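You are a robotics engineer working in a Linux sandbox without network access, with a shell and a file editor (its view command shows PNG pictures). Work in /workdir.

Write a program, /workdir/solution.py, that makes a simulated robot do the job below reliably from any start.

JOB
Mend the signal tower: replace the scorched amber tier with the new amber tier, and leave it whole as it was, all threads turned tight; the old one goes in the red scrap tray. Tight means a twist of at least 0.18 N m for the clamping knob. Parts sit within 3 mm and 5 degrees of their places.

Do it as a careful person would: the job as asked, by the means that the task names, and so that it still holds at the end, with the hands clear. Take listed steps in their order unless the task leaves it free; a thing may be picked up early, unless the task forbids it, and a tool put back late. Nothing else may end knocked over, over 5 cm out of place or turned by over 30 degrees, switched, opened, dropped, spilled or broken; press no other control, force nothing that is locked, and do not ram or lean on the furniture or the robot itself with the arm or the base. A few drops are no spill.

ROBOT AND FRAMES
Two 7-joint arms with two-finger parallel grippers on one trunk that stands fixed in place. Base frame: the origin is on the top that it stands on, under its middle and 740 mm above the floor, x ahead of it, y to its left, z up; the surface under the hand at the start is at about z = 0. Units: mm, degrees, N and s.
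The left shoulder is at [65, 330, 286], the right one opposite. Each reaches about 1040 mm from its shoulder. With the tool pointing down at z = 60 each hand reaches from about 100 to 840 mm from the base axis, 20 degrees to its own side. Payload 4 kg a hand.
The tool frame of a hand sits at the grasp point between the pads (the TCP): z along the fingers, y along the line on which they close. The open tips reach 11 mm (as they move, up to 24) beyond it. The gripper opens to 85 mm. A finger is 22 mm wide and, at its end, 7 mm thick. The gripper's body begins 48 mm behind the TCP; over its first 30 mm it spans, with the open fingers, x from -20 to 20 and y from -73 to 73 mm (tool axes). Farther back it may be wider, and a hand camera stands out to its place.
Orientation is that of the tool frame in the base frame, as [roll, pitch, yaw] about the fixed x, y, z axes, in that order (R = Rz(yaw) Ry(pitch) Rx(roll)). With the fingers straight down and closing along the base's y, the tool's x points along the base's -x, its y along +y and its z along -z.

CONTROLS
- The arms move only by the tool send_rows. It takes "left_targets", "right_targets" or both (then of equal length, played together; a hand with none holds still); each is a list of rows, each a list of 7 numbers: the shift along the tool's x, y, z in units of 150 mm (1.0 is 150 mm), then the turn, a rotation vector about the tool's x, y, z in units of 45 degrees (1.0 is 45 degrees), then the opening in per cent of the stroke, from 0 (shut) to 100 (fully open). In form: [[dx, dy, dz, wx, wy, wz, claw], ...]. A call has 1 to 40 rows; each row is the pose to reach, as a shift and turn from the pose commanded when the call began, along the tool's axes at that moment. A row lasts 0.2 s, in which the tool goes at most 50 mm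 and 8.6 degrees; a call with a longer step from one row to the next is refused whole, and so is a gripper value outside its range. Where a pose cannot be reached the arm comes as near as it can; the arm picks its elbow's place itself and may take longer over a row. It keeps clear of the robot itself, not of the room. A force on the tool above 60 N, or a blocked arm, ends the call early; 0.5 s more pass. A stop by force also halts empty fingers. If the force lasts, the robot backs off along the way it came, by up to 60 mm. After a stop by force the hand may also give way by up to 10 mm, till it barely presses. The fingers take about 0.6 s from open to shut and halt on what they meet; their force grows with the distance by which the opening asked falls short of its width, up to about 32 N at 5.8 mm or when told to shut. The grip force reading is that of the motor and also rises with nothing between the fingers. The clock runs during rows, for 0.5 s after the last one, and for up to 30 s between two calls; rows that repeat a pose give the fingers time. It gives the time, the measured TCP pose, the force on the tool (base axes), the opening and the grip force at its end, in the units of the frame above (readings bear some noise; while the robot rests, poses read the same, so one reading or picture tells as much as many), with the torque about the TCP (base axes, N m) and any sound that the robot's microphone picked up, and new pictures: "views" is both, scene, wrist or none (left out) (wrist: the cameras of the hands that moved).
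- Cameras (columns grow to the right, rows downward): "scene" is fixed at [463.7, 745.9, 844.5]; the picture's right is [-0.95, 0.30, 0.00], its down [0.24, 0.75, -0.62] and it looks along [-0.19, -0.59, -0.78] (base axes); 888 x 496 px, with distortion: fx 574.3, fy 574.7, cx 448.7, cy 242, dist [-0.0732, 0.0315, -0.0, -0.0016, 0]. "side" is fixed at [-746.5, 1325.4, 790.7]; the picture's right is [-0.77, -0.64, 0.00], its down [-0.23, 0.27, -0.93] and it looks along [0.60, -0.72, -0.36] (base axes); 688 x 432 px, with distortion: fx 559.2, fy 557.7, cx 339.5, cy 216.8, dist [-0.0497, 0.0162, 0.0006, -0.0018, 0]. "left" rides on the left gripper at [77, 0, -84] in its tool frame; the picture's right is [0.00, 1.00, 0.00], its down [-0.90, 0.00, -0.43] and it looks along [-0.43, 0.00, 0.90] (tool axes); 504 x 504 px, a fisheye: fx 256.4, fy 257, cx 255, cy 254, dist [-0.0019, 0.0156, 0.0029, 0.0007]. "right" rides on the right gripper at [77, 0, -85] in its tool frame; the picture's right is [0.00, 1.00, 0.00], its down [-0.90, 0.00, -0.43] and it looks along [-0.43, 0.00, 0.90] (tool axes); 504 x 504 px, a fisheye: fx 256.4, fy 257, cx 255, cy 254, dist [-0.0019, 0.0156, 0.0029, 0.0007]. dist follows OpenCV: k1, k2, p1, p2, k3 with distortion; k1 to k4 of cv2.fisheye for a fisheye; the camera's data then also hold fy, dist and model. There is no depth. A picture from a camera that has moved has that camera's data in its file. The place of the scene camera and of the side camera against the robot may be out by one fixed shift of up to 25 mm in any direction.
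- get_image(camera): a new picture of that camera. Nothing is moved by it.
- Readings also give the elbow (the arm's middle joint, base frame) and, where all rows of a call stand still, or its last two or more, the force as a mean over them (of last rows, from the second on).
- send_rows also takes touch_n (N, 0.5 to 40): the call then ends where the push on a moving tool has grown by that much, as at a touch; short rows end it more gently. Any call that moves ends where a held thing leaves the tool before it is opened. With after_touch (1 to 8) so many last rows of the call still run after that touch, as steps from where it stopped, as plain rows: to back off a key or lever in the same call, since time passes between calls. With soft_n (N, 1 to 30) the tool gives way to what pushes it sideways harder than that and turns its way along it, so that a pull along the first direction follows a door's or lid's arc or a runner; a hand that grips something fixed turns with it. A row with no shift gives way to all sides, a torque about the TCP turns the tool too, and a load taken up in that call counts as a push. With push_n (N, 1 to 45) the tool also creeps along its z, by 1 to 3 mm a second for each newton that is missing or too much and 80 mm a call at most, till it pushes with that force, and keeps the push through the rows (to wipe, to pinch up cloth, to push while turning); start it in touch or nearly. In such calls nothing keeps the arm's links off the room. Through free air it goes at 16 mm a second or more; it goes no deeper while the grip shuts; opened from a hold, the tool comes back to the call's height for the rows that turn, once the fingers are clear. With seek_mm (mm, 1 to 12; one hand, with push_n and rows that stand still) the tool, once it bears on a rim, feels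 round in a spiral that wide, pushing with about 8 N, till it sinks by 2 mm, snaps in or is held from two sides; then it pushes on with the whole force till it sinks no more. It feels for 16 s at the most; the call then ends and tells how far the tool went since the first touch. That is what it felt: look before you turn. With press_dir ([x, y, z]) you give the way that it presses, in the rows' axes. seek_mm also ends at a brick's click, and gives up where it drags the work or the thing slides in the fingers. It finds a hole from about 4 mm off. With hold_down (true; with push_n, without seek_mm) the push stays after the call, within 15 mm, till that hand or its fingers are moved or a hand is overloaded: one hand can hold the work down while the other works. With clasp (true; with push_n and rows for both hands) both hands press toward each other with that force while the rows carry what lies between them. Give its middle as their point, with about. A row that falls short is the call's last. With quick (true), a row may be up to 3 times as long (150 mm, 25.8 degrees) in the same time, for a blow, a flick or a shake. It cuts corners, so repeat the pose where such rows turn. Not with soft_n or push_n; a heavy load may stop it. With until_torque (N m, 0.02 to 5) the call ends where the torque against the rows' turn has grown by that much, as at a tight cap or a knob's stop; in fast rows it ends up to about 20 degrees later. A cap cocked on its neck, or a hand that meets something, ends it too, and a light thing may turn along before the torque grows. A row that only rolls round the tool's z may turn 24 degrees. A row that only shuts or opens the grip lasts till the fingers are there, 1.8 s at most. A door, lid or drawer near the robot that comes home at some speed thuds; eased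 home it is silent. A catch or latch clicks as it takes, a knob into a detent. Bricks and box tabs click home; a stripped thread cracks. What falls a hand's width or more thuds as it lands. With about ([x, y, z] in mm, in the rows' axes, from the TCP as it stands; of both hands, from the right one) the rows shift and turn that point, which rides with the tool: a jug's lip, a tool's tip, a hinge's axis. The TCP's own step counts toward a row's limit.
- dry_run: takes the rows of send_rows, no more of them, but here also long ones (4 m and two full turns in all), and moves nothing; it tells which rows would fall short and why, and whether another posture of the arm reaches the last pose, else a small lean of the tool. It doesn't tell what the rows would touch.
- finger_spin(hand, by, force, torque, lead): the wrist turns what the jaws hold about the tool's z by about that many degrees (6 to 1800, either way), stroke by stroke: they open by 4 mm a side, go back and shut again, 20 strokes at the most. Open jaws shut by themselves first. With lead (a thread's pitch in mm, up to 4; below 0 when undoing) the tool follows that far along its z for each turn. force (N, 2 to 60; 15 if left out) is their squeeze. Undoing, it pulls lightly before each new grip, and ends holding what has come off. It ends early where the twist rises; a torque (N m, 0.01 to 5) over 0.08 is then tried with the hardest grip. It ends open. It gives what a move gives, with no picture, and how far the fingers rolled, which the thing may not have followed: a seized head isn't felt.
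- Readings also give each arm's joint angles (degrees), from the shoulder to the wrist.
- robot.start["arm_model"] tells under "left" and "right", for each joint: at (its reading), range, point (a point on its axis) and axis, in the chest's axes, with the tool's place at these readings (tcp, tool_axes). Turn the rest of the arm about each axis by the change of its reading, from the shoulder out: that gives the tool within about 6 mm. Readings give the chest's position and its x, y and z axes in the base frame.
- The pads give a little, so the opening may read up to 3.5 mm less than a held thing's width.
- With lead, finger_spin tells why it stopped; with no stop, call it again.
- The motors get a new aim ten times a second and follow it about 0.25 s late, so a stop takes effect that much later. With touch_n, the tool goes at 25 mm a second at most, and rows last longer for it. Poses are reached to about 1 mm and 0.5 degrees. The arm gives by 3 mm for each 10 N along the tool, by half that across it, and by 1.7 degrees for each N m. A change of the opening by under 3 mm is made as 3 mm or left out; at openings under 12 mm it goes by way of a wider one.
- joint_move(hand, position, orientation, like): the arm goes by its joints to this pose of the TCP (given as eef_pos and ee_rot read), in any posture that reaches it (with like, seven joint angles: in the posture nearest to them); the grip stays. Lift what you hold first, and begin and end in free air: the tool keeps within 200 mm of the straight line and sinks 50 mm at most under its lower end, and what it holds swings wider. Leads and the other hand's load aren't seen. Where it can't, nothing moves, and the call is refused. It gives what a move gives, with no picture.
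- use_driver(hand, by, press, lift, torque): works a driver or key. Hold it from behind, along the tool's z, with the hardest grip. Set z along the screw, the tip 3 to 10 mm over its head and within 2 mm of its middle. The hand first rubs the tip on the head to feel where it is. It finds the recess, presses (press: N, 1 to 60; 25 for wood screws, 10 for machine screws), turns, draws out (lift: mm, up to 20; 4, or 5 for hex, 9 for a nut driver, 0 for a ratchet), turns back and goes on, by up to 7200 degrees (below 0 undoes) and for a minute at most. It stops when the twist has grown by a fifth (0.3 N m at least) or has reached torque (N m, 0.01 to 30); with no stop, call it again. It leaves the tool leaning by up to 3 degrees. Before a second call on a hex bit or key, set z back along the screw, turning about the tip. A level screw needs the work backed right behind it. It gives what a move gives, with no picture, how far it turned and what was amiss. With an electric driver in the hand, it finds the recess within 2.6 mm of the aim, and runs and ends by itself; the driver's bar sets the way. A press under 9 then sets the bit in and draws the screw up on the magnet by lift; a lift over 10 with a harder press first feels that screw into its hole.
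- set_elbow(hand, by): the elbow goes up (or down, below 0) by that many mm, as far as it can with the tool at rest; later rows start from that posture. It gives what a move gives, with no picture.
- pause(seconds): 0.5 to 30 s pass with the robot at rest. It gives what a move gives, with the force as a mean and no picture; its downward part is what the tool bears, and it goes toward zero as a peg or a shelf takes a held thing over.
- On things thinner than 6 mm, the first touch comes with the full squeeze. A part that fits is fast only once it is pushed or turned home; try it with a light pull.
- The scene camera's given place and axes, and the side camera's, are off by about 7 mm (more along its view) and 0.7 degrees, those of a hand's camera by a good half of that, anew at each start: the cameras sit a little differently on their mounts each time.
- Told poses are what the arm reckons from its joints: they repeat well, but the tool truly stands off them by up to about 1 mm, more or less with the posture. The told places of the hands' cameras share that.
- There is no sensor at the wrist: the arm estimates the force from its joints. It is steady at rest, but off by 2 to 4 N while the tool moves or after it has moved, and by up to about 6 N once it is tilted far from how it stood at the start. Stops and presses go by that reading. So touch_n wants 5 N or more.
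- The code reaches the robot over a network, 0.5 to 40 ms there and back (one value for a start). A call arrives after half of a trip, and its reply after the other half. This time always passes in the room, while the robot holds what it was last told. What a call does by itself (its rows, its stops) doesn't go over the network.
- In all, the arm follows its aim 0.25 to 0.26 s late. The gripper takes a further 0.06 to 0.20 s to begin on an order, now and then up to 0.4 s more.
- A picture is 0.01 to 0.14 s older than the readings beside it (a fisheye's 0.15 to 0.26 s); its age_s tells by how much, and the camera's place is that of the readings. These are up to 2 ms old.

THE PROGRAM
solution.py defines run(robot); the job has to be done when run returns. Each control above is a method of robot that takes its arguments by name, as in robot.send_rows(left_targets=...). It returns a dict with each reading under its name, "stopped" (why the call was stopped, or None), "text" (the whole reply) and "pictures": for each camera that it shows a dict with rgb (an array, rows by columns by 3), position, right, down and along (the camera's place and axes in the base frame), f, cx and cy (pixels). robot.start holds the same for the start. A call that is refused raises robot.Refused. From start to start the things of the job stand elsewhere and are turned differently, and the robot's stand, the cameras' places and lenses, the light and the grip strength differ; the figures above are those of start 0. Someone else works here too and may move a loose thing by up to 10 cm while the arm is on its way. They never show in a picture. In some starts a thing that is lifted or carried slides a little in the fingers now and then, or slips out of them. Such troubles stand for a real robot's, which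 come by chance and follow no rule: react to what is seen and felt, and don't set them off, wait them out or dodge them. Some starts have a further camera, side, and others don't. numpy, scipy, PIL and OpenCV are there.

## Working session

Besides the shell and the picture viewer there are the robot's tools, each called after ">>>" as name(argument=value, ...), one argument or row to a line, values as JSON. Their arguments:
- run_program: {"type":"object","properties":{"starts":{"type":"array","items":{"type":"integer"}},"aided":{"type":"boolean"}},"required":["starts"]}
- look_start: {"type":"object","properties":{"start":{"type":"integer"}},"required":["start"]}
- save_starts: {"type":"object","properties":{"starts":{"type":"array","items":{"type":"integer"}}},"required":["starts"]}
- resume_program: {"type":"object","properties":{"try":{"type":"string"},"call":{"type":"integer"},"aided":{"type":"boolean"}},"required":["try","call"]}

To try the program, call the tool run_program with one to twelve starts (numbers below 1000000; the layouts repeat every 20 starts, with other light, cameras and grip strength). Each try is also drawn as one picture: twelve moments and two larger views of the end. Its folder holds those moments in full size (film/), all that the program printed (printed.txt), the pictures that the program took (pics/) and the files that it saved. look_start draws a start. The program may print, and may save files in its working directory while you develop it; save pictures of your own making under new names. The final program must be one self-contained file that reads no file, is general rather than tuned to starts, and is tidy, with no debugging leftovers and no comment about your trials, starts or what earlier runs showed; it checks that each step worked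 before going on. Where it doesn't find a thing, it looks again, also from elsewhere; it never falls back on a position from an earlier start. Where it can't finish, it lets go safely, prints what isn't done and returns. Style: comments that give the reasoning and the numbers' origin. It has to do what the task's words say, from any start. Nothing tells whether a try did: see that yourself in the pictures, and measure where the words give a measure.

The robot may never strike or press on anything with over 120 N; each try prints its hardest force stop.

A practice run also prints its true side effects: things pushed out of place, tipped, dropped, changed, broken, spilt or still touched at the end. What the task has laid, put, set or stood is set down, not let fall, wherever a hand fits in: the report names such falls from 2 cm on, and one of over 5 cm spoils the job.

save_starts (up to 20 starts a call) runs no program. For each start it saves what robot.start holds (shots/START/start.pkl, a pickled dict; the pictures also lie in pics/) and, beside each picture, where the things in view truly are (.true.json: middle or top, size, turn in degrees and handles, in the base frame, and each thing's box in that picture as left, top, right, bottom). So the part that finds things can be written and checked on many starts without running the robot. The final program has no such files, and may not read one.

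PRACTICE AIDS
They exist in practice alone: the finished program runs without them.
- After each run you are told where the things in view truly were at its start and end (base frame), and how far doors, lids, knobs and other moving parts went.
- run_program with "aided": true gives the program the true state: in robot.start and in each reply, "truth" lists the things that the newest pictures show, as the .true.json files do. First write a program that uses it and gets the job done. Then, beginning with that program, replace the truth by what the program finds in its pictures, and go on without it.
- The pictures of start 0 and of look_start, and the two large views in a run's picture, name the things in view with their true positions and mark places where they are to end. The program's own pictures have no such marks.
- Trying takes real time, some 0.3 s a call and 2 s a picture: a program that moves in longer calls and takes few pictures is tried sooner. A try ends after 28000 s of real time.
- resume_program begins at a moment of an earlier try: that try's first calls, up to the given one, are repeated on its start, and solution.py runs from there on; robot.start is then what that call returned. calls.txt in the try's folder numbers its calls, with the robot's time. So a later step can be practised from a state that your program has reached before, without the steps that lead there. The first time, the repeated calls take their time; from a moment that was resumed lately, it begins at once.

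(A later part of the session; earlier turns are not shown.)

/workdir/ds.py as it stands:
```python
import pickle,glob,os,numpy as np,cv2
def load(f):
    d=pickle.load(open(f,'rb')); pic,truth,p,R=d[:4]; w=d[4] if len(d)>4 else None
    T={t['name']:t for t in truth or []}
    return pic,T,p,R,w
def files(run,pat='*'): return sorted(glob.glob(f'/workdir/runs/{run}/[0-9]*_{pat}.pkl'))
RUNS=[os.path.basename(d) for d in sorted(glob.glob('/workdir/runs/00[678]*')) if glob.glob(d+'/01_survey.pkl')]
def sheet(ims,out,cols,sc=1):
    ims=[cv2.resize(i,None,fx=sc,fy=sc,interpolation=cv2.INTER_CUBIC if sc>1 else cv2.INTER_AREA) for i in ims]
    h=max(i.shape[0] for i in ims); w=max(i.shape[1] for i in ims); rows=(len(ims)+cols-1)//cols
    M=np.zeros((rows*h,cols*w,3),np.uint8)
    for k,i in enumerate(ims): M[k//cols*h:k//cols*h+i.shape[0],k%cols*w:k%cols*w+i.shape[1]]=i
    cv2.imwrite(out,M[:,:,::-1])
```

```bash
cd /workdir; cat dev.py; cat inj.py; cat har.py
```

```text
# ======================= dev hooks =======================
import pickle, builtins, time, traceback
LOG = open('log.txt', 'w')
def print(*a): builtins.print(*a, file=LOG, flush=True)
np.set_printoptions(precision=1, suppress=True, linewidth=200)
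TR = {}; ST = dict(n=0, job=None)
TN = {'new amber tier': 'amber tier'}
def tf(part):
    t = TR.get(TN.get(part.name, part.name))
    if not t: return None, None
    return np.array([*t['centre'][:2], t['centre'][2] - t['size'][2] / 2]), t['tilt']
def cmp(part, foot):
    f, tilt = tf(part)
    if f is None: return f'{foot}'
    return f'{foot} err {None if foot is None else foot - f}' + (f' TILT {tilt}' if tilt > 1 else '') + (f' true {f}' if foot is None else '')
def wrap(cls, name, after=None, before=None):
    old = getattr(cls, name)
    def new(self, *a, **k):
        if before: before(self, *a, **k)
        r = old(self, *a, **k)
        if after: after(self, r, *a, **k)
        return r
    setattr(cls, name, new)
def now(j): return f"[{j.hand.reply['time']:.0f}s #{ST['n']}]"
def _look(j, v):
    ST['n'] += 1; r = ST['img']
    for t in r.get('truth') or []: TR[t['name']] = t
    import inspect
    tag = [f.function for f in inspect.stack()[2:8] if f.function not in ('look_from', 'in_hand', 'new', 'bring')][0]
    pickle.dump((r['pictures']['left'], r.get('truth'), j.hand.place, j.hand.axes, j.hand.width, j.mount, j.hand.load and j.hand.load.name), open(f"{ST['n']:03d}_{tag}.pkl", 'wb'))
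wrap(Job, 'look', _look)
wrap(Job, 'find_tower', lambda j, r: print(now(j), 'tower', j.rod, len(r)))
wrap(Job, 'calibrate', lambda j, r, v, p, f: print('   cal', p.name[:6], cmp(p, f), 'mount', np.round(j.mount, 2).tolist(), 'rod', j.rod[:2]))
def _survey(j, r):
    print(now(j), 'survey tray', j.tray.middle, j.tray.angle, 'new', cmp(j.new, j.new.foot))
    cv2.imwrite('map.png', cv2.resize(np.clip(255 - 3 * j.heights(None) - 40 * (j.heights(None) > 0), 0, 255).astype(np.uint8)[::-1, ::-1], None, fx=2, fy=2, interpolation=0))
wrap(Job, 'survey', _survey)
wrap(Job, 'find', lambda j, r, p: print(now(j), 'found', p.name, cmp(p, p.foot), p.dropped and (p.pose.tilt, round(p.pose.heading))))
wrap(Job, 'plan_grip', lambda j, r, p, f, *a: print('   plan', p.name[:6], f, r))
wrap(Job, 'in_hand', lambda j, r, *a: print('   hand', now(j), cmp(j.hand.load, r[0]), 'rel', r[0] - j.hand.place, f'tilt {r[1]:.1f} lean {j.hand.lean:.0f}', 'w', j.hand.width))
wrap(Job, 'take', lambda j, r, p: print(now(j), 'took', p.name, j.hand.width, j.hand.reply['left_joint angles']))
wrap(Job, 'take_stock', lambda j, r, v: print('   stock', j.tray.middle[:2], [(p.name[:6], cmp(p, p.foot)) for p in j.loose() if tf(p)[0] is not None and apart(tf(p)[0], p.foot) > 3]))
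wrap(Hand, 'spin', lambda h, r, **k: print('   spin', h.reply['time'], h.place, h.width, h.reply.get('fingers rolled'), r, h.yaw))
def _go(h, r, place, *a, **k):
    if r or 'push_n' in k: print('   go', k, 'to', place, 'at', h.place, 'F', h.reply['left_contact_force'], 'T', h.reply['left_torque'], (h.reply['stopped'] or '')[:50])
wrap(Hand, 'go', _go)
def _note(h, reply):
    if h.load and reply[h.side + '_gripper_width'] < 10: print('   LOST', h.load.name, 'from', h.place, 'at', reply['left_eef_pos'], reply['left_gripper_width'], reply['left_contact_force'], reply['text'][-300:].replace('\n', ' '))
wrap(Hand, 'note', before=_note)
wrap(Job, 'swing', lambda j, r, p: print(now(j), 'swung', p.name, j.hand.pose()))
def _ot(j, r, v, p, m, reach):
    if p.dropped: print('   dropped?', now(j), p.name[:6], reach, cmp(p, r), p.pose.tilt, round(p.pose.heading), TR.get(TN.get(p.name, p.name), {}).get('yaw', -90) + 90)
wrap(Job, 'on_table', _ot)
class Proxy:
    def __init__(s, robot): s._r = robot
    def __getattr__(s, k): return getattr(s._r, k)
    def get_image(s, **k):
        ST['img'] = s._r.get_image(**k); return ST['img']
_run = run
def run(robot):
    for t in robot.start.get('truth') or []: TR[t['name']] = t
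    t0 = time.process_time()
    try: _run(Proxy(robot))
    except Exception: print(traceback.format_exc()); builtins.print('CRASH')
    print('cpu', time.process_time() - t0)
    L = open('log.txt').read().split('\n')
    builtins.print('\n'.join(l[:150] for l in L if l and not l.startswith((' ', '[', 'cpu')))[-600:])

# ======================= fault injection (dev only) =======================
import os, re
def drop(j):
    print('INJECT drop', j.hand.load.name, j.hand.place)
    j.robot.send_rows(left_targets=[[0] * 6 + [min(100, 100 * (j.hand.width + 8) / 85)]] * 4)
    j.hand.grip(0)
# topple: (offset from the rod or None for a free spot, yaw, lean, z)
PLANS = {
 60000: {('topple', 'new', 0): (None, -90, -30, 70)},
 60001: {('topple', 'knob', 0): (None, -90, 45, 70)},
 60002: {('topple', 'red', 0): (None, -120, 70, 110)},
 60003: {('topple', 'knob', 1): (None, -120, 70, 120)},
 60004: {('topple', 'old', 0): (None, -60, -30, 90)},
 60005: {('topple', 'buzzer', 0): (None, -120, 70, 200)},
 60006: {('topple', 'new', 0): ((-60, -110), -150, -20, 225)},
 60007: {('topple', 'knob', 0): ((-20, -110), -90, 10, 225)},
 60008: {('topple', 'red', 1): ((-90, -60), -70, 65, 130)},
 60009: {('topple', 'buzzer', 1): ((0, -30), -90, 0, 225)},
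 60010: {('topple', 'knob', 1): ((0, -22), -90, 0, 225)},
 60011: {('topple', 'red', 0): ((0, -34), -90, 0, 225)},
}
PLAN = {}
CNT = {}
def key(j, p): return [k for k in ('knob', 'buzzer', 'red', 'old', 'new') if getattr(j, k) is p][0]
_take = Job.take
def take(j, p):
    k = key(j, p); n = CNT[k] = CNT.get(k, -1) + 1
    t = PLAN.get(('tilt', k, n), 0); ST['drop'] = PLAN.get(('drop', k, n)); ST['job'] = j
    ST['aim'] = PLAN.get(('aim', k, 0), 0)
    p.lean += t
    try: _take(j, p)
    finally: p.lean -= t
    if t: print('INJECT tilt', k, t); j.hand.go(j.hand.place, lean=p.lean)
    if ('spot', k, n) in PLAN:
        print('INJECT spot'); j.set_down(j.rod + [*PLAN['spot', k, n], 0]); raise Trouble('injected')
    if ('topple', k, n) in PLAN:
        off, yaw, lean, z = PLAN['topple', k, n]
        spot = j.free_spot(p) if off is None else j.rod + [*off, 0]
        j.hand.travel(at(spot, CARRY), yaw, lean); j.hand.go(at(spot, z), step=25); p.foot = at(spot, 0) if apart(spot, j.rod) > 60 else p.foot; drop(j)
    if ST['drop'] == 'top': ST['drop'] = None; drop(j)
Job.take = take
_rise = Hand.rise
def rise(h, z=CARRY):
    if h.load and ST.get('drop') == 'lift':
        ST['drop'] = None; h.go(h.place + 18 * UP); drop(ST['job'])
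    _rise(h, z)
Hand.rise = rise
_travel = Hand.travel
def travel(h, place, yaw, lean):
    if h.load and ST.get('drop') == 'mid':
        ST['drop'] = None; h.go((h.place + place) / 2); drop(ST['job'])
    _travel(h, place, yaw, lean)
    if h.load and ST.get('drop') == 'end':
        ST['drop'] = None; drop(ST['job'])
Hand.travel = travel
_bring = Job.bring
def bring(j, aim, within, view=None):
    if within < 1 and ST.get('aim'):
        print('INJECT aim', ST['aim']); aim = aim + [ST['aim'], 0, 0]; ST['aim'] = 0; PLAN.pop(('aim', key(j, j.hand.load), 0))
    _bring(j, aim, within, view)
Job.bring = bring
_run2 = run
def run(robot):
    PLAN.update(PLANS.get(int(re.findall(r'start(\d+)', os.getcwd())[0]), {}))
    _run2(robot)

# ======================= harness for resumed tries (dev only) =======================
import pickle
np.set_printoptions(precision=1, suppress=True, linewidth=200)
TN = {'new amber tier': 'amber tier'}
def truth(robot, cam='scene'):
    return {t['name']: t for t in robot.get_image(camera=cam).get('truth') or []}
def setup(robot, mount, rod, feet):
    job = Job(robot); hand = job.hand
    hand.yaw = -90; hand.yaw, hand.lean = hand.pose()[3:]; hand.lean = round(hand.lean)
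    job.mount = np.array(mount); job.rod = at(rod, 0)
    for k, f in feet.items(): getattr(job, k).foot = np.array(f, float)
    for p in ((340, 300), (340, 120)):
        view = job.look_from(at(p, HIGH)); job.map_table(view); job.tray = job.tray or Tray.seen_in(view)
    view = job.look_from(at((340, 200), HIGH), -240); job.map_table(view)
    for p in job.loose(): job.bare |= apart(CELLS, p.foot) < 60
    job.bare |= job.tray.outside(CELLS) < 35
    return job
N = [0]
def shot(job, tag):
    job.hand.note(job.robot.pause(seconds=0.5))
    r = job.robot.get_image(camera='left'); N[0] += 1
    pickle.dump((r['pictures']['left'], r.get('truth'), job.hand.place, job.hand.axes, job.hand.width, job.mount, None), open(f'{N[0]:03d}_{tag}.pkl', 'wb'))
    return {t['name']: t for t in r.get('truth') or []}
```

```bash
cd /workdir; sed -n 836,872p sol4.py; echo ------; cut -c1-220 runs/037_start60001/log.txt | grep -v "   cal" | head -120
```

```text
            clearance = (gaps - balls[:, 3:]).min(initial=20)
            failed = sum(apart(place, other) < 20 and np.abs(np.subtract(grip, pose)).max() < 25
                         for other, pose in self.blocked)
            return clearance + 3 * min(clearance, 0) - 50 * failed - cost - abs(grip[0] - HOME_YAW) / 30

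        # The last joint's range allows most of one turn, counted from the arm's bearing.
        choices = [choice for choice in choices if -345 < choice[2] - bearing(choice[1]) < -5]
        for _, *pose in sorted(choices, key=merit, reverse=True):
            if self.hand.reaches(*pose):
                return pose
        raise OutOfReach('no grip is in reach')

    def plan_grip(self, part, foot, leans=None):
        """Place, yaw and lean for a grip on a part at this foot. A lean that does not suit the
        tower costs a second grip, so it is used only where the proper one is hemmed in or out of reach."""
        if part.pose.tilt:
            return self.plan_swing(part)
        leans = leans or (part.lean, 0.0 if part.lean else 30.0)
        # A leaning fingertip dips lower.
        return self.clearest(part, [(25 * (lean != leans[0]), foot + max(part.hold, 25 * (lean != 0)) * UP, yaw, lean)
                                    for yaw in YAWS for lean in leans])

    def plan_swing(self, part):
        """A grip on a toppled part, at best one from which a full swing forward
        lifts its top. Any other at least gets it into the open."""
        pose = part.pose
        # Its middle goes 10 mm beyond the TCP, so that the fingertips stay off the table in the end too.
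        place = part.foot + max(part.hold + 3, pose.middle[2] + 9) * UP
        period = 10 if pose.tilt == 180 else 180 if part.shape is TIER else 360
        return self.clearest(part, [
            (15 * (lean == 0) + 30 * ((veer - 180) % period != 0),
             at(place - 10 * attitude(pose.heading + veer, lean)[:, 2], place[2]), pose.heading + veer, lean)
            for veer in range(-900, 90, min(period, 90)) for lean in (BACK_LEAN, 0.0)])

    def room(self, besides):
        """For each cell, the distance to the nearest thing on the table."""
        free = (self.heights(besides) == 0) & (self.tray.outside(CELLS) > 0)
------
[15s #2] tower [365. 235.   0.] 2
[36s #7] survey tray [370. 420.   0.] 0 new [258.3 121.5   0. ] err [ 0.3 -0.5  0. ]
[43s #8] found clamping knob [364.6 228.7 160.3] err [-0.4 -1.3  0.8] False
   spin 128.3 [365.7 229.5 189.9] 47.2 -890.0 None -30.501047197019414
   spin 198.4 [364.6 230.3 193.1] 47.2 -710.0 None -40.79615981162282
   spin 268.0 [364.4 230.5 201. ] 32.0 -730.0 it has come off its thread and is still held -30.501047235300437
[272s #9] took clamping knob 32.0 [31.3, 7.3, 15.1, 115.4, -2.1, 57.5, -164.7]
INJECT drop clamping knob [415.8  94.4  70.1]
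   LOST clamping knob from [415.8  94.4  70.1] at [415.2, 95.6, 70.0] 0.0 [-2.1, 2.5, -0.9] ripper_width: 85.2 right_grip_force: 0.2 right_joint angles: [-2.5, 2.0, 35.0, 78.4, -1.1, 99.8, 147.3] right_elbow: [78.1, -337
clamping knob: it is not between the fingers
   plan clampi [415.  95.   0.] [array([415.,  95.,  27.]), -110, 0.0]
   dropped? [286s #10] clampi 130 [416.   37.7   0. ] err [-1.  -1.3 -0.5] TILT 180 180 0 67.0
[286s #10] found clamping knob [416.   37.7   0. ] err [-1.  -1.3 -0.5] TILT 180 (180, 0)
[298s #11] found buzzer [363.8 228.7 144.2] err [-1.2 -1.3  0.2] False
[310s #12] took buzzer 56.0 [19.4, 7.6, 1.1, 115.0, 0.2, 57.4, -108.4]
   plan buzzer [455. 115.   0.] [array([455. , 115. ,  22.5]), -100, np.float64(0.0)]
   stock [365. 415.] []
   hand [312s #13] [455.5 114.6 202.6] err [-0.5 -1.4 -0.4] rel [  0.1  -0.1 -22.7] tilt 0.5 lean 0 w 56.0
   hand [316s #14] [455.1 114.7  54.4] err [ 0.1 -1.3 -0.6] rel [  0.   -0.4 -23. ] tilt -0.0 lean 0 w 56.0
   go {'step': 5, 'touch_n': 8} to [455.1 115.1  13. ] at [455.3 114.7  22.6] F [-3.5, 1.7, 0.6] T [-0.17, -0.36, 0.02] stopped in row 13 (left hand): the force on the to
   plan buzzer [455.2 114.2   0. ] [array([455.2, 114.2,  22.5]), -100, 0.0]
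[326s #15] found buzzer [455.3 114.    0. ] err [-0.7 -2.   0. ] False
[329s #16] found red tier [365.3 228.4 106.9] err [ 0.3 -1.6 -1.1] False
[341s #17] took red tier 56.0 [20.8, 7.5, 3.0, 115.0, -0.3, 57.5, -107.6]
   plan red ti [345.  85.   0.] [array([345.,  85.,  27.]), -70, np.float64(0.0)]
   stock [365. 415.] []
   hand [344s #18] [345.4  83.7 197.8] err [ 0.4 -1.3 -0.2] rel [  0.2  -1.  -26.9] tilt 0.1 lean 0 w 56.0
   hand [348s #19] [344.7  86.2  55.7] err [-0.3 -0.8  0.7] rel [ -0.3  -0.9 -26.7] tilt 0.6 lean 0 w 56.0
   go {'step': 5, 'touch_n': 8} to [345.   87.1  16.7] at [345.5  86.6  27.3] F [-0.9, 1.8, 0.8] T [-0.3, 0.13, 0.15] stopped in row 14 (left hand): the force on the to
   plan red ti [345.2  85.5   0. ] [array([345.2,  85.5,  27. ]), -70, 0.0]
[358s #20] found red tier [345.5  85.4   0. ] err [ 0.5 -1.6  0. ] False
[361s #21] found scorched amber tier [365.3 228.7  70.4] err [ 0.3 -1.3 -1.6] False
[374s #22] took scorched amber tier 56.0 [48.1, 27.1, 4.1, 103.4, 27.3, 82.0, -145.9]
   stock [365. 420.] []
   plan scorch [365. 420.   4.] [array([365., 420.,  29.]), -60, np.float64(42.0)]
   stock [365. 420.] []
   hand [379s #24] [364.2 420.1 198.3] err [ 0.2 -0.9  0.3] rel [ -0.3   0.  -25.8] tilt 0.5 lean 42 w 56.0
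   hand [382s #25] [364.8 419.6  55.2] err [-0.2 -0.4 -0.8] rel [ -0.4   0.3 -26.1] tilt 0.3 lean 42 w 56.0
   go {'step': 5, 'touch_n': 8} to [365.2 419.3  20.1] at [365.1 420.2  29.8] F [-1.5, 1.0, 0.8] T [-0.26, -0.11, 0.02] stopped in row 13 (left hand): the force on the to
   plan scorch [364.7 420.6   4. ] [array([364.7, 420.6,  29. ]), -60, 42]
[392s #26] found scorched amber tier [365.1 419.9   4. ] err [ 0.1 -1.1  0. ] False
   plan new am [258.8 120.    0. ] [array([258.8, 120. ,  25. ]), -140, 42]
[400s #27] found new amber tier [258.  120.2   0. ] err [ 0.  -1.8  0. ] False
   plan new am [258.  120.2   0. ] [array([258. , 120.2,  25. ]), -140, 42]
[416s #29] took new amber tier 55.6 [98.0, 18.3, 18.4, 119.6, 32.4, 69.4, -138.2]
   hand [419s #30] [365.1 229.7 198.5] err [ 0.1 -1.3 -0.5] rel [  0.1   0.3 -26. ] tilt 0.2 lean 42 w 55.6
   hand [421s #31] [364.9 229.4 176.9] err [-0.1 -0.6 -0.1] rel [  0.2   0.2 -25.8] tilt 0.2 lean 42 w 55.6
   go {'step': 5, 'touch_n': 8} to [364.7 229.2  87.8] at [365.2 229.6  97.7] F [-1.3, 0.4, -0.1] T [-0.13, 0.11, 0.15] stopped in row 22 (left hand): the force on the to
[432s #32] found new amber tier [365.3 229.4  70.4] err [ 0.3 -1.6 -1.6] False
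   plan red ti [345.5  85.4   0. ] [array([345.5,  85.4,  27. ]), -70, 0.0]
[436s #33] found red tier [345.5  85.8   0. ] err [ 0.5 -1.2  0. ] False
   plan red ti [345.5  85.8   0. ] [array([345.5,  85.8,  27. ]), -70, 0.0]
[451s #35] took red tier 56.0 [57.4, 14.4, 21.4, 106.7, -6.0, 59.9, -143.9]
   hand [454s #36] [365.3 229.3 196.8] err [ 0.3 -1.7 -0.2] rel [  0.2   0.  -27. ] tilt -0.4 lean 0 w 56.0
   hand [456s #37] [365.4 229.3 177.3] err [ 0.4 -1.7  0.3] rel [  0.3   0.2 -27.1] tilt -0.4 lean 0 w 56.0
   go {'step': 5, 'touch_n': 8} to [365.1 229.1 125.1] at [365.3 229.  135.2] F [-1.2, 2.0, 1.6] T [-0.38, -0.23, 0.25] stopped in row 16 (left hand): the force on the to
[465s #38] found red tier [365.5 229.  107.2] err [-0.5 -1.  -0.8] False
   plan buzzer [456.  114.9   0. ] [array([456. , 114.9,  22.5]), -100, 0.0]
[468s #39] found buzzer [455.4 115.2   0. ] err [-0.6 -0.8  0. ] False
   plan buzzer [455.4 115.2   0. ] [array([455.4, 115.2,  22.5]), -100, 0.0]
[483s #41] took buzzer 56.0 [42.1, 24.0, 19.7, 92.7, -8.6, 65.0, -100.1]
   hand [485s #42] [364.9 229.4 202.1] err [-0.1 -0.6  0.1] rel [  0.    0.7 -22.5] tilt 0.9 lean 0 w 56.0
   hand [487s #43] [365.5 229.2 177.2] err [ 0.5 -0.8  0.2] rel [  0.4   0.6 -22.3] tilt 1.1 lean 0 w 56.0
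   go {'step': 5, 'touch_n': 8} to [365.1 228.6 156.3] at [365.6 228.9 167. ] F [-1.2, 1.0, 0.6] T [-0.27, -0.11, 0.13] stopped in row 9 (left hand): the force on the too
[495s #44] found buzzer [365.4 228.7 142.9] err [-0.6 -1.3 -1.1] False
   plan clampi [416.   37.7   0. ] [array([417.9,  43.1,  30. ]), np.float64(-109.99940425686853), -35.0]
   dropped? [498s #45] clampi 130 [416.7  38.4   0. ] err [-0.3 -0.6 -0.5] TILT 180 180 0 67.0
[498s #45] found clamping knob [416.7  38.4   0. ] err [-0.3 -0.6 -0.5] TILT 180 (180, 0)
   plan clampi [416.7  38.4   0. ] [array([418.7,  43.8,  30. ]), np.float64(-110.00059735593115), -35.0]
   dropped? [507s #46] clampi 18 [417.   38.5   0. ] err [-0.  -0.5 -0.5] TILT 180 180 0 67.0
   dropped? [513s #47] clampi 18 [417.   38.4   0. ] err [-0.  -0.6 -0.5] TILT 180 180 0 67.0
[522s #47] took clamping knob 32.0 [23.3, 25.8, 10.9, 100.8, -44.0, 66.5, -60.2]
   go {'step': 5, 'touch_n': 8} to [400. 100.   5.] at [399.4  99.7  23.7] F [-2.0, 1.9, 0.6] T [-0.25, -0.07, 0.02] stopped in row 18 (left hand): the force on the to
[535s #47] swung clamping knob [399.4  99.8  23.7 -90.2  49.8]
   plan clampi [400. 100.   0.] [array([400., 100.,  27.]), -120, 0.0]
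   dropped? [542s #48] clampi 130 [408.7 118.9   0. ] err [ 0.7  2.9 -3.5] TILT 90 90 89 89.0
[542s #48] found clamping knob [408.7 118.9   0. ] err [ 0.7  2.9 -3.5] TILT 90 (90, 89)
   plan clampi [408.7 118.9   0. ] [array([408.6, 113.2,  30. ]), np.float64(-270.65573501628165), -35.0]
   dropped? [558s #49] clampi 18 [408.5 118.3   0. ] err [ 0.5  2.3 -3.5] TILT 90 90 89 89.0
   dropped? [565s #50] clampi 18 [408.6 119.3   0. ] err [ 0.6  3.3 -3.5] TILT 90 90 89 89.0
[575s #50] took clamping knob 32.0 [37.0, 38.0, -19.9, 81.0, 30.9, 94.1, 28.0]
   go {'step': 5, 'touch_n': 8} to [400. 100.   5.] at [399.5  99.8  23.7] F [-2.8, 1.4, 0.4] T [-0.17, -0.08, -0.16] stopped in row 18 (left hand): the force on the to
[592s #50] swung clamping knob [ 399.5   99.8   23.6 -110.2   50.3]
   plan clampi [400. 100.   0.] [array([400., 100.,  27.]), -120, 0.0]
   dropped? [599s #51] clampi 130 [403.1 108.    0. ] err [ 0.1 -1.  -0.5] TILT 180 180 0 218.0
[599s #51] found clamping knob [403.1 108.    0. ] err [ 0.1 -1.  -0.5] TILT 180 (180, 0)
   plan clampi [403.1 108.    0. ] [array([407.5, 104.3,  30. ]), np.float64(-219.99945844155002), -35.0]
   dropped? [614s #52] clampi 18 [404.  107.4   0. ] err [ 1.  -1.6 -0.5] TILT 180 180 0 218.0
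   dropped? [621s #53] clampi 18 [403.5 107.9   0. ] err [ 0.5 -1.1 -0.5] TILT 180 180 0 218.0
[630s #53] took clamping knob 31.6 [28.8, 45.4, -12.6, 64.8, 8.8, 105.5, -1.0]
   go {'step': 5, 'touch_n': 8} to [400. 100.   5.] at [400.1  99.7  26. ] F [-1.1, 2.1, 1.5] T [-0.32, -0.04, 0.04] stopped in row 17 (left hand): the force on the to
[647s #53] swung clamping knob [400.1  99.7  25.8 -90.   50.1]
   plan clampi [400. 100.   0.] [array([400., 100.,  27.]), -120, 0.0]
   dropped? [653s #54] clampi 130 [399.3 119.    0. ] err [-0.7  3.  -3.5] TILT 90 90 89 269.0
[653s #54] found clamping knob [399.3 119.    0. ] err [-0.7  3.  -3.5] TILT 90 (90, 89)
   plan clampi [399.3 119.    0. ] [array([399.2, 113.3,  30. ]), np.float64(-270.98198525282794), -35.0]
   dropped? [669s #55] clampi 18 [400.1 118.9   0. ] err [ 0.1  2.9 -3.5] TILT 90 90 90 269.0
   dropped? [676s #56] clampi 18 [400.2 118.4   0. ] err [ 0.2  2.4 -3.5] TILT 90 90 90 269.0
[686s #56] took clamping knob 31.6 [43.6, 36.1, -9.7, 82.7, 26.4, 91.3, 31.9]
   go {'step': 5, 'touch_n': 8} to [400. 100.   5.] at [399.8 100.   23.7] F [-1.1, 0.5, -0.2] T [-0.15, 0.05, 0.03] stopped in row 17 (left hand): the force on the to
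[703s #56] swung clamping knob [ 399.9  100.2   23.6 -109.9   50. ]
   plan clampi [400. 100.   0.] [array([400., 100.,  27.]), -120, 0.0]
   dropped? [710s #57] clampi 130 [405.2 104.7   0. ] err [ 0.2 -1.3 -0.5] TILT 180 180 0 168.0
[710s #57] found clamping knob [405.2 104.7   0. ] err [ 0.2 -1.3 -0.5] TILT 180 (180, 0)
   plan clampi [405.2 104.7   0. ] [array([409.6, 101. ,  30. ]), np.float64(-219.99948219960237), -35.0]
   dropped? [726s #58] clampi 18 [405.7 104.5   0. ] err [ 0.7 -1.5 -0.5] TILT 180 180 0 168.0
   dropped? [732s #59] clampi 18 [405.9 104.4   0. ] err [ 0.9 -1.6 -0.5] TILT 180 180 0 168.0
[742s #59] took clamping knob 31.6 [28.9, 46.1, -13.1, 63.8, 9.2, 106.1, -1.0]
   go {'step': 5, 'touch_n': 8} to [400. 100.   5.] at [400.1 100.6  25. ] F [-1.2, 2.4, 0.3] T [-0.17, -0.05, 0.0] stopped in row 18 (left hand): the force on the to
[758s #59] swung clamping knob [400.1 100.6  24.9 -89.9  50.1]
   plan clampi [400. 100.   0.] [array([400., 100.,  27.]), -120, 0.0]
   dropped? [764s #60] clampi 130 [399.9 119.8   0. ] err [-0.1  3.8 -3.5] TILT 90 90 90 -90.0
[764s #60] found clamping knob [399.9 119.8   0. ] err [-0.1  3.8 -3.5] TILT 90 (90, 90)
   plan clampi [399.9 119.8   0. ] [array([399.9, 114.1,  30. ]), np.float64(-270.0965349196306), -35.0]
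   dropped? [781s #61] clampi 18 [400.5 119.2   0. ] err [ 0.5  3.2 -3.5] TILT 90 90 90 -90.0
   dropped? [788s #62] clampi 18 [400.4 118.8   0. ] err [ 0.4  2.8 -3.5] TILT 90 90 90 -90.0
[798s #62] took clamping knob 31.6 [46.2, 35.6, -4.7, 82.9, 24.1, 90.2, 33.2]
   go {'step': 5, 'touch_n': 8} to [400. 100.   5.] at [399.9  99.6  23.5] F [-2.6, 0.0, -0.5] T [0.0, -0.18, -0.18] stopped in row 18 (left hand): the force on the to
[815s #62] swung clamping knob [ 399.6  100.4   23.6 -109.9   49.7]
   plan clampi [400. 100.   0.] [array([400., 100.,  27.]), -120, 0.0]
```

```bash
cd /workdir; for s in 60000 60002 60004 60005 60006 60007 60008 60011; do echo "== $s"; grep -E "INJECT|dropped\?|swung|^[a-z]|^The|^Stopped" runs/037_start$s/log.txt | cut -c1-150 | head -14; done
```

```text
== 60000
new amber tier: the arm fell short
new amber tier: the arm fell short
on the way up: the arm fell short
new amber tier: the arm fell short
new amber tier: the arm fell short
on the way up: the arm fell short
new amber tier: the arm fell short
on the way up: the arm fell short
new amber tier: the arm fell short
on the way up: the arm fell short
new amber tier: the arm fell short
on the way up: the arm fell short
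new amber tier: the arm fell short
on the way up: the arm fell short
== 60002
INJECT drop red tier [495.7   4.9 110.8]
red tier: it is not between the fingers
   dropped? [347s #20] red ti 130 [447.6 -63.5   0. ] err [0.6 0.5 0. ] TILT 180 0 0 150.0
   dropped? [433s #33] red ti 130 [447.5 -64.2   0. ] err [ 0.5 -0.2  0. ] TILT 180 0 0 150.0
   dropped? [449s #34] red ti 18 [447.7 -64.1   0. ] err [ 0.7 -0.1  0. ] TILT 180 0 -1 150.0
   dropped? [459s #35] red ti 18 [447.5 -64.4   0. ] err [ 0.5 -0.4  0. ] TILT 180 0 0 150.0
The knob resists with 0.44 N m.
The tower is mended, and the scorched tier is in the tray.
cpu 61.979005121
== 60004
INJECT drop scorched amber tier [378.6 -44.4  90.1]
scorched amber tier: it is not between the fingers
   dropped? [388s #25] scorch 130 [353.7   3.1   0. ] err [-0.3  0.1  0. ] TILT 180 0 0 231.0
   dropped? [409s #26] scorch 18 [353.5   2.9   0. ] err [-0.5 -0.1  0. ] TILT 180 0 0 231.0
   dropped? [419s #27] scorch 18 [353.4   3.    0. ] err [-0.6 -0.   0. ] TILT 180 0 0 231.0
scorched amber tier: the arm fell short
The knob resists with 0.37 N m.
The tower is mended, and the scorched tier is in the tray.
cpu 53.075801816
== 60005
INJECT drop buzzer [340.1  -9.2 199.5]
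buzzer: it is not between the fingers
   dropped? [325s #15] buzzer 130 [368.3  39.8   0. ] err [ 0.3 -0.2  0. ] 0 0 -31.0
   dropped? [345s #18] buzzer 120 [368.5  39.2   0. ] err [ 0.5 -0.8  0. ] 0 0 -31.0
   dropped? [471s #39] buzzer 130 [369.3  39.4   0. ] err [ 1.3 -0.6  0. ] 0 0 -31.0
   dropped? [476s #40] buzzer 18 [369.1  39.2   0. ] err [ 1.1 -0.8  0. ] 0 0 -31.0
   dropped? [481s #41] buzzer 18 [368.9  39.4   0. ] err [ 0.9 -0.6  0. ] 0 2 -31.0
The knob resists with 0.43 N m.
The tower is mended, and the scorched tier is in the tray.
cpu 29.490135213000002
== 60006
new amber tier: the arm fell short
on the way up: it found no way there; nothing moved
The knob resists with 0.56 N m.
The tower is mended, and the scorched tier is in the tray.
cpu 28.493419596000003
== 60007
INJECT drop clamping knob [344.4  71.1 225.1]
clamping knob: it is not between the fingers
   dropped? [283s #10] clampi 130 [440.5  19.9   0. ] err [-3.5 -1.1 -3.5] TILT 90 90 224 41.0
   dropped? [308s #13] clampi 120 [441.   19.8   0. ] err [-3.  -1.2 -3.5] TILT 90 90 224 41.0
   dropped? [347s #18] clampi 120 [441.8  18.6   0. ] err [-2.2 -2.4 -3.5] TILT 90 90 222 41.0
   dropped? [520s #45] clampi 130 [440.8  19.4   0. ] err [-3.2 -1.6 -3.5] TILT 90 90 222 41.0
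   dropped? [535s #46] clampi 18 [441.1  19.8   0. ] err [-2.9 -1.2 -3.5] TILT 90 90 224 41.0
   dropped? [542s #47] clampi 18 [439.7  18.4   0. ] err [-4.3 -2.6 -3.5] TILT 90 90 224 41.0
   dropped? [547s #48] clampi 18 [440.   18.6   0. ] err [-4.  -2.4 -3.5] TILT 90 90 223 41.0
[576s #48] swung clamping knob [ 369.5   40.2   25.9 -150.    49.8]
   dropped? [583s #49] clampi 130 [378.4  45.9   0. ] err [-0.6 -0.1 -0.5] 0 0 161.0
   dropped? [592s #50] clampi 18 [378.8  46.1   0. ] err [-0.2  0.1 -0.5] 0 0 161.0
   dropped? [599s #51] clampi 18 [378.8  46.3   0. ] err [-0.2  0.3 -0.5] 0 0 161.0
The knob resists with 0.29 N m.
== 60008
INJECT drop red tier [275.1 220.4 129.7]
red tier: it is not between the fingers
   dropped? [467s #38] red ti 130 [322.4 135.3   0. ] err [-0.6  0.3  0. ] TILT 180 0 0 198.0
   dropped? [480s #39] red ti 18 [322.1 134.2   0. ] err [-0.9 -0.8  0. ] TILT 180 0 0 198.0
   dropped? [490s #40] red ti 18 [321.8 134.1   0. ] err [-1.2 -0.9  0. ] TILT 180 0 -1 198.0
The knob resists with 0.50 N m.
The tower is mended, and the scorched tier is in the tray.
cpu 49.425800407000004
== 60011
INJECT drop red tier [365.5 147.1 225. ]
red tier: it is not between the fingers
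   dropped? [349s #20] red ti 450 [288.4 -99.3   0. ] err [-0.6 -0.3  0. ] 0 0 -57.0
   dropped? [456s #33] red ti 130 [289.1 -97.9   0. ] err [0.1 1.1 0. ] 0 0 -57.0
   dropped? [472s #34] red ti 18 [289.4 -98.2   0. ] err [0.4 0.8 0. ] 0 0 -57.0
   dropped? [481s #35] red ti 18 [289.5 -98.6   0. ] err [0.5 0.4 0. ] 0 -1 -57.0
The knob resists with 0.60 N m.
The tower is mended, and the scorched tier is in the tray.
cpu 85.079853093
```

```bash
cd /workdir; grep -E "INJECT|dropped\?|swung|^[a-z]|^The|^Stopped|plan clamp" runs/037_start60003/log.txt | cut -c1-170 | tail -32
```

```text
   plan clampi [390. 150.   0.] [array([390.1, 144.3,  30. ]), np.float64(-269.8126234726439), -35.0]
   dropped? [711s #64] clampi 18 [390. 150.   0.] err [ 0.   4.  -3.5] TILT 90 90 91 91.0
   dropped? [718s #65] clampi 18 None err None TILT 90 true [390.  146.    3.5] 90 91 91.0
clamping knob: it is no longer where it was
   plan clampi [390. 150.   0.] [array([390.1, 144.3,  30. ]), np.float64(-269.35068493933915), -35.0]
   dropped? [727s #66] clampi 130 [390.1 149.9   0. ] err [ 0.1  3.9 -3.5] TILT 90 90 90 91.0
   plan clampi [390.1 149.9   0. ] [array([390.2, 144.1,  30. ]), np.float64(-269.5358812617733), -35.0]
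   dropped? [736s #67] clampi 18 [390.2 150.7   0. ] err [ 0.2  4.7 -3.5] TILT 90 90 91 91.0
   dropped? [743s #68] clampi 18 None err None TILT 90 true [390.  146.    3.5] 90 91 91.0
clamping knob: it is no longer where it was
   plan clampi [390.2 150.7   0. ] [array([390.3, 145. ,  30. ]), np.float64(-269.43407044662206), -35.0]
   dropped? [751s #69] clampi 130 [390.3 150.1   0. ] err [ 0.3  4.1 -3.5] TILT 90 90 90 91.0
   plan clampi [390.3 150.1   0. ] [array([390.3, 144.4,  30. ]), np.float64(-269.60994350913415), -35.0]
   dropped? [761s #70] clampi 18 [390.3 150.2   0. ] err [ 0.3  4.2 -3.5] TILT 90 90 91 91.0
   dropped? [767s #71] clampi 18 None err None TILT 90 true [390.  146.    3.5] 90 91 91.0
clamping knob: it is no longer where it was
   plan clampi [390.3 150.2   0. ] [array([390.4, 144.4,  30. ]), np.float64(-269.31121947363937), -35.0]
   dropped? [776s #72] clampi 130 [390.1 150.    0. ] err [ 0.1  4.  -3.5] TILT 90 90 91 91.0
   plan clampi [390.1 150.    0. ] [array([390.1, 144.3,  30. ]), np.float64(-269.44228077511116), -35.0]
   dropped? [786s #73] clampi 18 [390.2 150.3   0. ] err [ 0.2  4.3 -3.5] TILT 90 90 91 91.0
   dropped? [793s #74] clampi 18 None err None TILT 90 true [390.  146.    3.5] 90 91 91.0
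clamping knob: it is no longer where it was
   plan clampi [390.2 150.3   0. ] [array([390.2, 144.5,  30. ]), np.float64(-269.1591479032601), -35.0]
   dropped? [801s #75] clampi 130 [390.1 150.2   0. ] err [ 0.1  4.2 -3.5] TILT 90 90 91 91.0
   plan clampi [390.1 150.2   0. ] [array([390.2, 144.5,  30. ]), np.float64(-269.42506452968246), -35.0]
   dropped? [811s #76] clampi 18 [390.  150.1   0. ] err [-0.   4.1 -3.5] TILT 90 90 90 91.0
   dropped? [818s #77] clampi 18 [389.9 151.3   0. ] err [-0.1  5.3 -3.5] TILT 90 90 91 91.0
[846s #77] swung clamping knob [399.7 130.2  23.4 -90.1  49.9]
   plan clampi [400. 130.   0.] [array([400., 130.,  27.]), -110, 0.0]
   dropped? [853s #78] clampi 130 [400.2 134.4   0. ] err [ 0.2  0.4 -0.5] TILT 180 180 0 -35.0
Stopped: the clamping knob did not get to its place. Not done: screw the knob tight.
cpu 144.46871108899998
```

```bash
cd /workdir; grep -n -B9 -A14 "fell short" runs/037_start60004/log.txt | cut -c1-200; echo; grep -n -B5 -A14 "fell short" runs/037_start60006/log.txt | cut -c1-200; grep -n -A12 "INJECT" runs/037_start60009/log.txt | cut -c1-200 | head -40
```

```text
53-   plan scorch [353.7   3.1   0. ] [array([353.7,   3.1,  25. ]), -190, 42]
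54-   dropped? [409s #26] scorch 18 [353.5   2.9   0. ] err [-0.5 -0.1  0. ] TILT 180 0 0 231.0
55-   dropped? [419s #27] scorch 18 [353.4   3.    0. ] err [-0.6 -0.   0. ] TILT 180 0 0 231.0
56-[432s #27] took scorched amber tier 56.0 [57.3, 15.0, -18.5, 125.2, 70.5, 44.8, -119.2]
57-   stock [365. 370.] [('new am', '[295.3  19.1   0. ] err [ 4.3 -0.9  0. ]')]
58-   plan scorch [365. 370.   4.] [array([365., 370.,  29.]), -120, np.float64(42.0)]
59-   stock [345. 740.] [('new am', '[295.3  19.1   0. ] err [ 4.3 -0.9  0. ]')]
60-   hand [443s #29] [365.1 368.7 199. ] err [-0.9 -1.3  0. ] TILT 180 rel [  0.   -0.6 -25.5] tilt -0.0 lean 42 w 56.0
61-   hand [447s #30] [365.8 369.8  55.2] err [-0.2 -1.2  0.2] TILT 179 rel [ -0.1  -0.8 -25.6] tilt -0.2 lean 42 w 56.0
62:scorched amber tier: the arm fell short
63-   stock [365. 370.] [('new am', '[295.3  19.1   0. ] err [ 4.3 -0.9  0. ]')]
64-   plan scorch [365. 370.   4.] [array([365., 370.,  29.]), -110, np.float64(42.101085262364535)]
65-   stock [345. 740.] [('new am', '[295.3  19.1   0. ] err [ 4.3 -0.9  0. ]')]
66-   hand [464s #32] [364.8 369.9 198.7] err [-0.2 -1.1 -0.3] TILT 180 rel [  0.   -0.5 -25.6] tilt -0.1 lean 42 w 56.0
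67-   hand [467s #33] [365.4 370.4  54.8] err [-0.6 -0.6 -0.2] TILT 180 rel [  0.1  -0.4 -25.9] tilt 0.2 lean 42 w 56.0
68-   go {'step': 5, 'touch_n': 8} to [365.3 370.8  19.9] at [365.1 370.6  29.7] F [1.6, 0.0, 2.5] T [-0.32, 0.3, -0.08] stopped in row 13 (left hand): the force on the to
69-   plan scorch [365.2 370.2   4. ] [array([365.2, 370.2,  29. ]), -110, 42]
70-[477s #34] found scorched amber tier [365.3 370.3   4. ] err [-0.7 -0.7  0. ] TILT 180 False
71-   plan new am [295.3  19.1   0. ] [array([295.3,  19.1,  25. ]), -90, 42]
72-[481s #35] found new amber tier [291.1  19.7   0. ] err [ 0.1 -0.3  0. ] False
73-   plan new am [291.1  19.7   0. ] [array([291.1,  19.7,  25. ]), -80, 42]
74-[497s #37] took new amber tier 55.7 [64.9, 44.1, 4.9, 70.7, 10.1, 104.9, -160.9]
75-   hand [499s #38] [364.1 180.5 200.2] err [-0.9 -0.5 -0.8] rel [ -0.1   0.3 -24.9] tilt 0.2 lean 42 w 55.7
76-   hand [501s #39] [364.6 180.4 177. ] err [-0.4 -0.6 -1. ] rel [ -0.1   0.2 -25. ] tilt 0.4 lean 42 w 55.7

53-   plan scorch [365.8 369.6   4. ] [array([365.8, 369.6,  29. ]), -120, 42]
54-[394s #28] found scorched amber tier [365.  369.4   4. ] err [ 0.  -0.6  0. ] False
55-   plan new am [445.9 209.9   0. ] [array([445.9, 209.9,  25. ]), -280, 42]
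56-[404s #29] found new amber tier [446.5 212.    0. ] err [-0.5  1.   0. ] False
57-   plan new am [446.5 212.    0. ] [array([446.5, 212. ,  25. ]), -270, 42]
58:new amber tier: the arm fell short
59-on the way up: it found no way there; nothing moved
60-   hand [434s #32] [365.  182.9 194.9] err [-0.  -0.1 -1.1] rel [  0.1   3.5 -30.8] tilt -0.3 lean 42 w 54.8
61-   hand [436s #33] [363.5 180.4 176.3] err [ 0.5 -0.6 -0.7] rel [ -0.2   3.4 -30.9] tilt -0.3 lean 42 w 54.8
62-   hand [438s #34] [365.  179.7 177.6] err [ 0.  -0.3 -1.4] rel [ -0.1   3.5 -30.8] tilt -0.1 lean 42 w 54.8
63-   go {'step': 5, 'touch_n': 8} to [365.1 176.2  92.8] at [365.7 176.4 102.1] F [0.4, -2.1, 0.8] T [0.47, -0.06, 0.26] stopped in row 2 (left hand): the force on the too
64-   cal new am [365.6 179.7  70.4] err [-0.4 -0.3 -1.6] mount [1.24, 2.35, -6.71, -0.26, -0.14, 0.08] rod [364.6 180. ]
65-[450s #35] found new amber tier [365.6 179.7  70.4] err [-0.4 -0.3 -1.6] False
66-   plan red ti [234.2  85.1   0. ] [array([234.2,  85.1,  27. ]), -90, 0.0]
67-[453s #36] found red tier [233.7  85.3   0. ] err [-0.3  0.3  0. ] False
68-   plan red ti [233.7  85.3   0. ] [array([233.7,  85.3,  27. ]), -90, 0.0]
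69-[468s #38] took red tier 56.1 [46.7, 5.5, -8.1, 117.4, 0.7, 57.3, -145.0]
70-   hand [471s #39] [364.3 180.9 197.9] err [ 0.3 -0.1 -0.1] rel [  0.1   0.4 -27.2] tilt 0.7 lean 0 w 56.1
71-   hand [473s #40] [364.1 179.7 176.8] err [ 0.1 -0.3 -0.2] rel [  0.1  -0.1 -27.5] tilt 0.2 lean 0 w 56.1
72-   go {'step': 5, 'touch_n': 8} to [364.  179.8 125.5] at [364.6 179.2 135.1] F [-0.8, 1.5, 0.5] T [-0.16, 0.01, 0.06] stopped in row 16 (left hand): the force on the to
77:INJECT drop buzzer [365.6 149.9 224.9]
78-   LOST buzzer from [365.6 149.9 224.9] at [365.6, 150.2, 224.8] 0.0 [2.2, 1.6, 0.8] ripper_width: 85.2 right_grip_force: 0.1 right_joint angles: [-4.8, 2.5, 33.0, 78.2, -1.4, 100.1, 147.6] right_e
79-buzzer: it is not between the fingers
80-   plan buzzer [430.4  53.2   0. ] [array([430.4,  53.2,  22.5]), -100, 0.0]
81-   dropped? [491s #44] buzzer 130 [365.4  86.6   0. ] err [-0.6  0.6  0. ] TILT 180 180 0 -20.0
82-[491s #44] found buzzer [365.4  86.6   0. ] err [-0.6  0.6  0. ] TILT 180 (180, 0)
83-   plan buzzer [365.4  86.6   0. ] [array([366.3,  81. ,  25.5]), np.float64(-260.27396664854166), -35.0]
84-   dropped? [502s #45] buzzer 18 [365.5  86.6   0. ] err [-0.5  0.6  0. ] TILT 180 180 0 -20.0
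85-   dropped? [507s #46] buzzer 18 [365.2  87.1   0. ] err [-0.8  1.1  0. ] TILT 180 180 0 -20.0
86-[514s #46] took buzzer 56.0 [50.4, 38.0, -2.1, 78.2, 17.1, 95.3, 24.6]
87-   go {'step': 5, 'touch_n': 8} to [400.  40.   5.] at [399.9  39.4  35.5] F [-0.8, -1.5, 0.7] T [0.0, -0.03, 0.01] stopped in row 15 (left hand): the force on the to
88-[531s #46] swung buzzer [399.9  39.4  35.5 -90.1  50.1]
89-   plan buzzer [400.  40.   0.] [array([400. ,  40. ,  22.5]), -110, 0.0]
```

```bash
cd /workdir; ls runs/037_start60004 | head -70 | tr '\n' ' '; echo; awk '$0 ~ /4[45][0-9]\.[0-9]/' runs/037_start60004/calls.txt | cut -c1-330 | head -24
```

```text
001_lookouts.pkl 002_lookouts.pkl 003_survey.pkl 004_survey.pkl 005_survey.pkl 006_survey.pkl 007_survey.pkl 008_views.pkl 009_reach_tower.pkl 010_set_down.pkl 011_set_down.pkl 012_views.pkl 013_views.pkl 014_reach_tower.pkl 015_set_down.pkl 016_set_down.pkl 017_views.pkl 018_views.pkl 019_reach_tower.pkl 020_set_down.pkl 021_set_down.pkl 022_views.pkl 023_views.pkl 024_reach_tower.pkl 025_views.pkl 026_reach_table.pkl 027_reach_table.pkl 028_scrap.pkl 029_set_down.pkl 030_set_down.pkl 031_scrap.pkl 032_set_down.pkl 033_set_down.pkl 034_views.pkl 035_views.pkl 036_reach_table.pkl 037_reach_table.pkl 038_aims.pkl 039_aims.pkl 040_views.pkl 041_views.pkl 042_reach_table.pkl 043_reach_table.pkl 044_aims.pkl 045_aims.pkl 046_views.pkl 047_views.pkl 048_reach_table.pkl 049_reach_table.pkl 050_aims.pkl 051_aims.pkl 052_aims.pkl 053_aims.pkl 054_views.pkl 055_views.pkl 056_reach_table.pkl 057_reach_table.pkl 058_aims.pkl 059_aims.pkl 060_aims.pkl 061_aims.pkl 062_views.pkl calls.txt film film.png log.txt map.png pics printed.txt solution.py 
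157 440.0 s dry_run
158 442.3 s send_rows
159 443.3 s pause
160 443.3 s get_image
161 446.2 s send_rows
162 447.2 s pause
163 447.2 s get_image
164 448.9 s send_rows
165 450.6 s send_rows
166 452.3 s send_rows
167 453.1 s set_elbow
168 455.0 s send_rows
169 455.9 s set_elbow
170 458.1 s joint_move
171 459.4 s send_rows
```

```bash
cd /workdir; cat v/d4.py; python3 - <<'E'
import pickle,glob
from PIL import Image
f=glob.glob('runs/037_start60004/029_*.pkl')[0]
d=pickle.load(open(f,'rb'))
Image.fromarray(d[0]['rgb']).resize((756,756)).save('v/x1.png')
E
grep -h "stock \[" runs/*/log.txt | awk '{print $2,$3}' | tr -d '[]' | awk '$2>600 || $1<250 || $1>480' | sort | uniq -c
```

```text
import sys; sys.path.insert(0,'/workdir')
from sol4 import *
from ds import sheet
import pickle,glob,os
np.set_printoptions(precision=2,suppress=True,linewidth=170)
class H:
    def __init__(s,p,R,w): s.place,s.axes,s.width=p,R,w; s.load=None
class Rb: start={}
def get(f):
    pic,tr,p,R,w,m,load=pickle.load(open(f,'rb'))
    v=View(pic,H(p,R,w),m); v.raw=pic['rgb']; v.load=load; v.tag=os.path.basename(f)[4:-4]
    return v,{t['name']:t for t in tr or []}
def draw(v,shape,foot,size=300,gamma=0.7):
    px,ac,rise,seen=v.outline(shape,foot); c=px.mean(0).astype(int); half=int(np.abs(px-c).max()+8); sc=size/(2*half)
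    M=np.array([[sc,0,-(c[0]-half)*sc],[0,sc,-(c[1]-half)*sc]],float)
    im=cv2.warpAffine((255*(v.raw/255)**gamma).astype(np.uint8),M,(size,size),flags=cv2.INTER_CUBIC)
    for p in px[seen]: cv2.circle(im,tuple(np.rint(M@[*p,1]).astype(int).tolist()),1,(0,255,0),-1)
    return im
TN={'new amber tier':'amber tier'}
      1 335. 745.
      2 345. 740.
```

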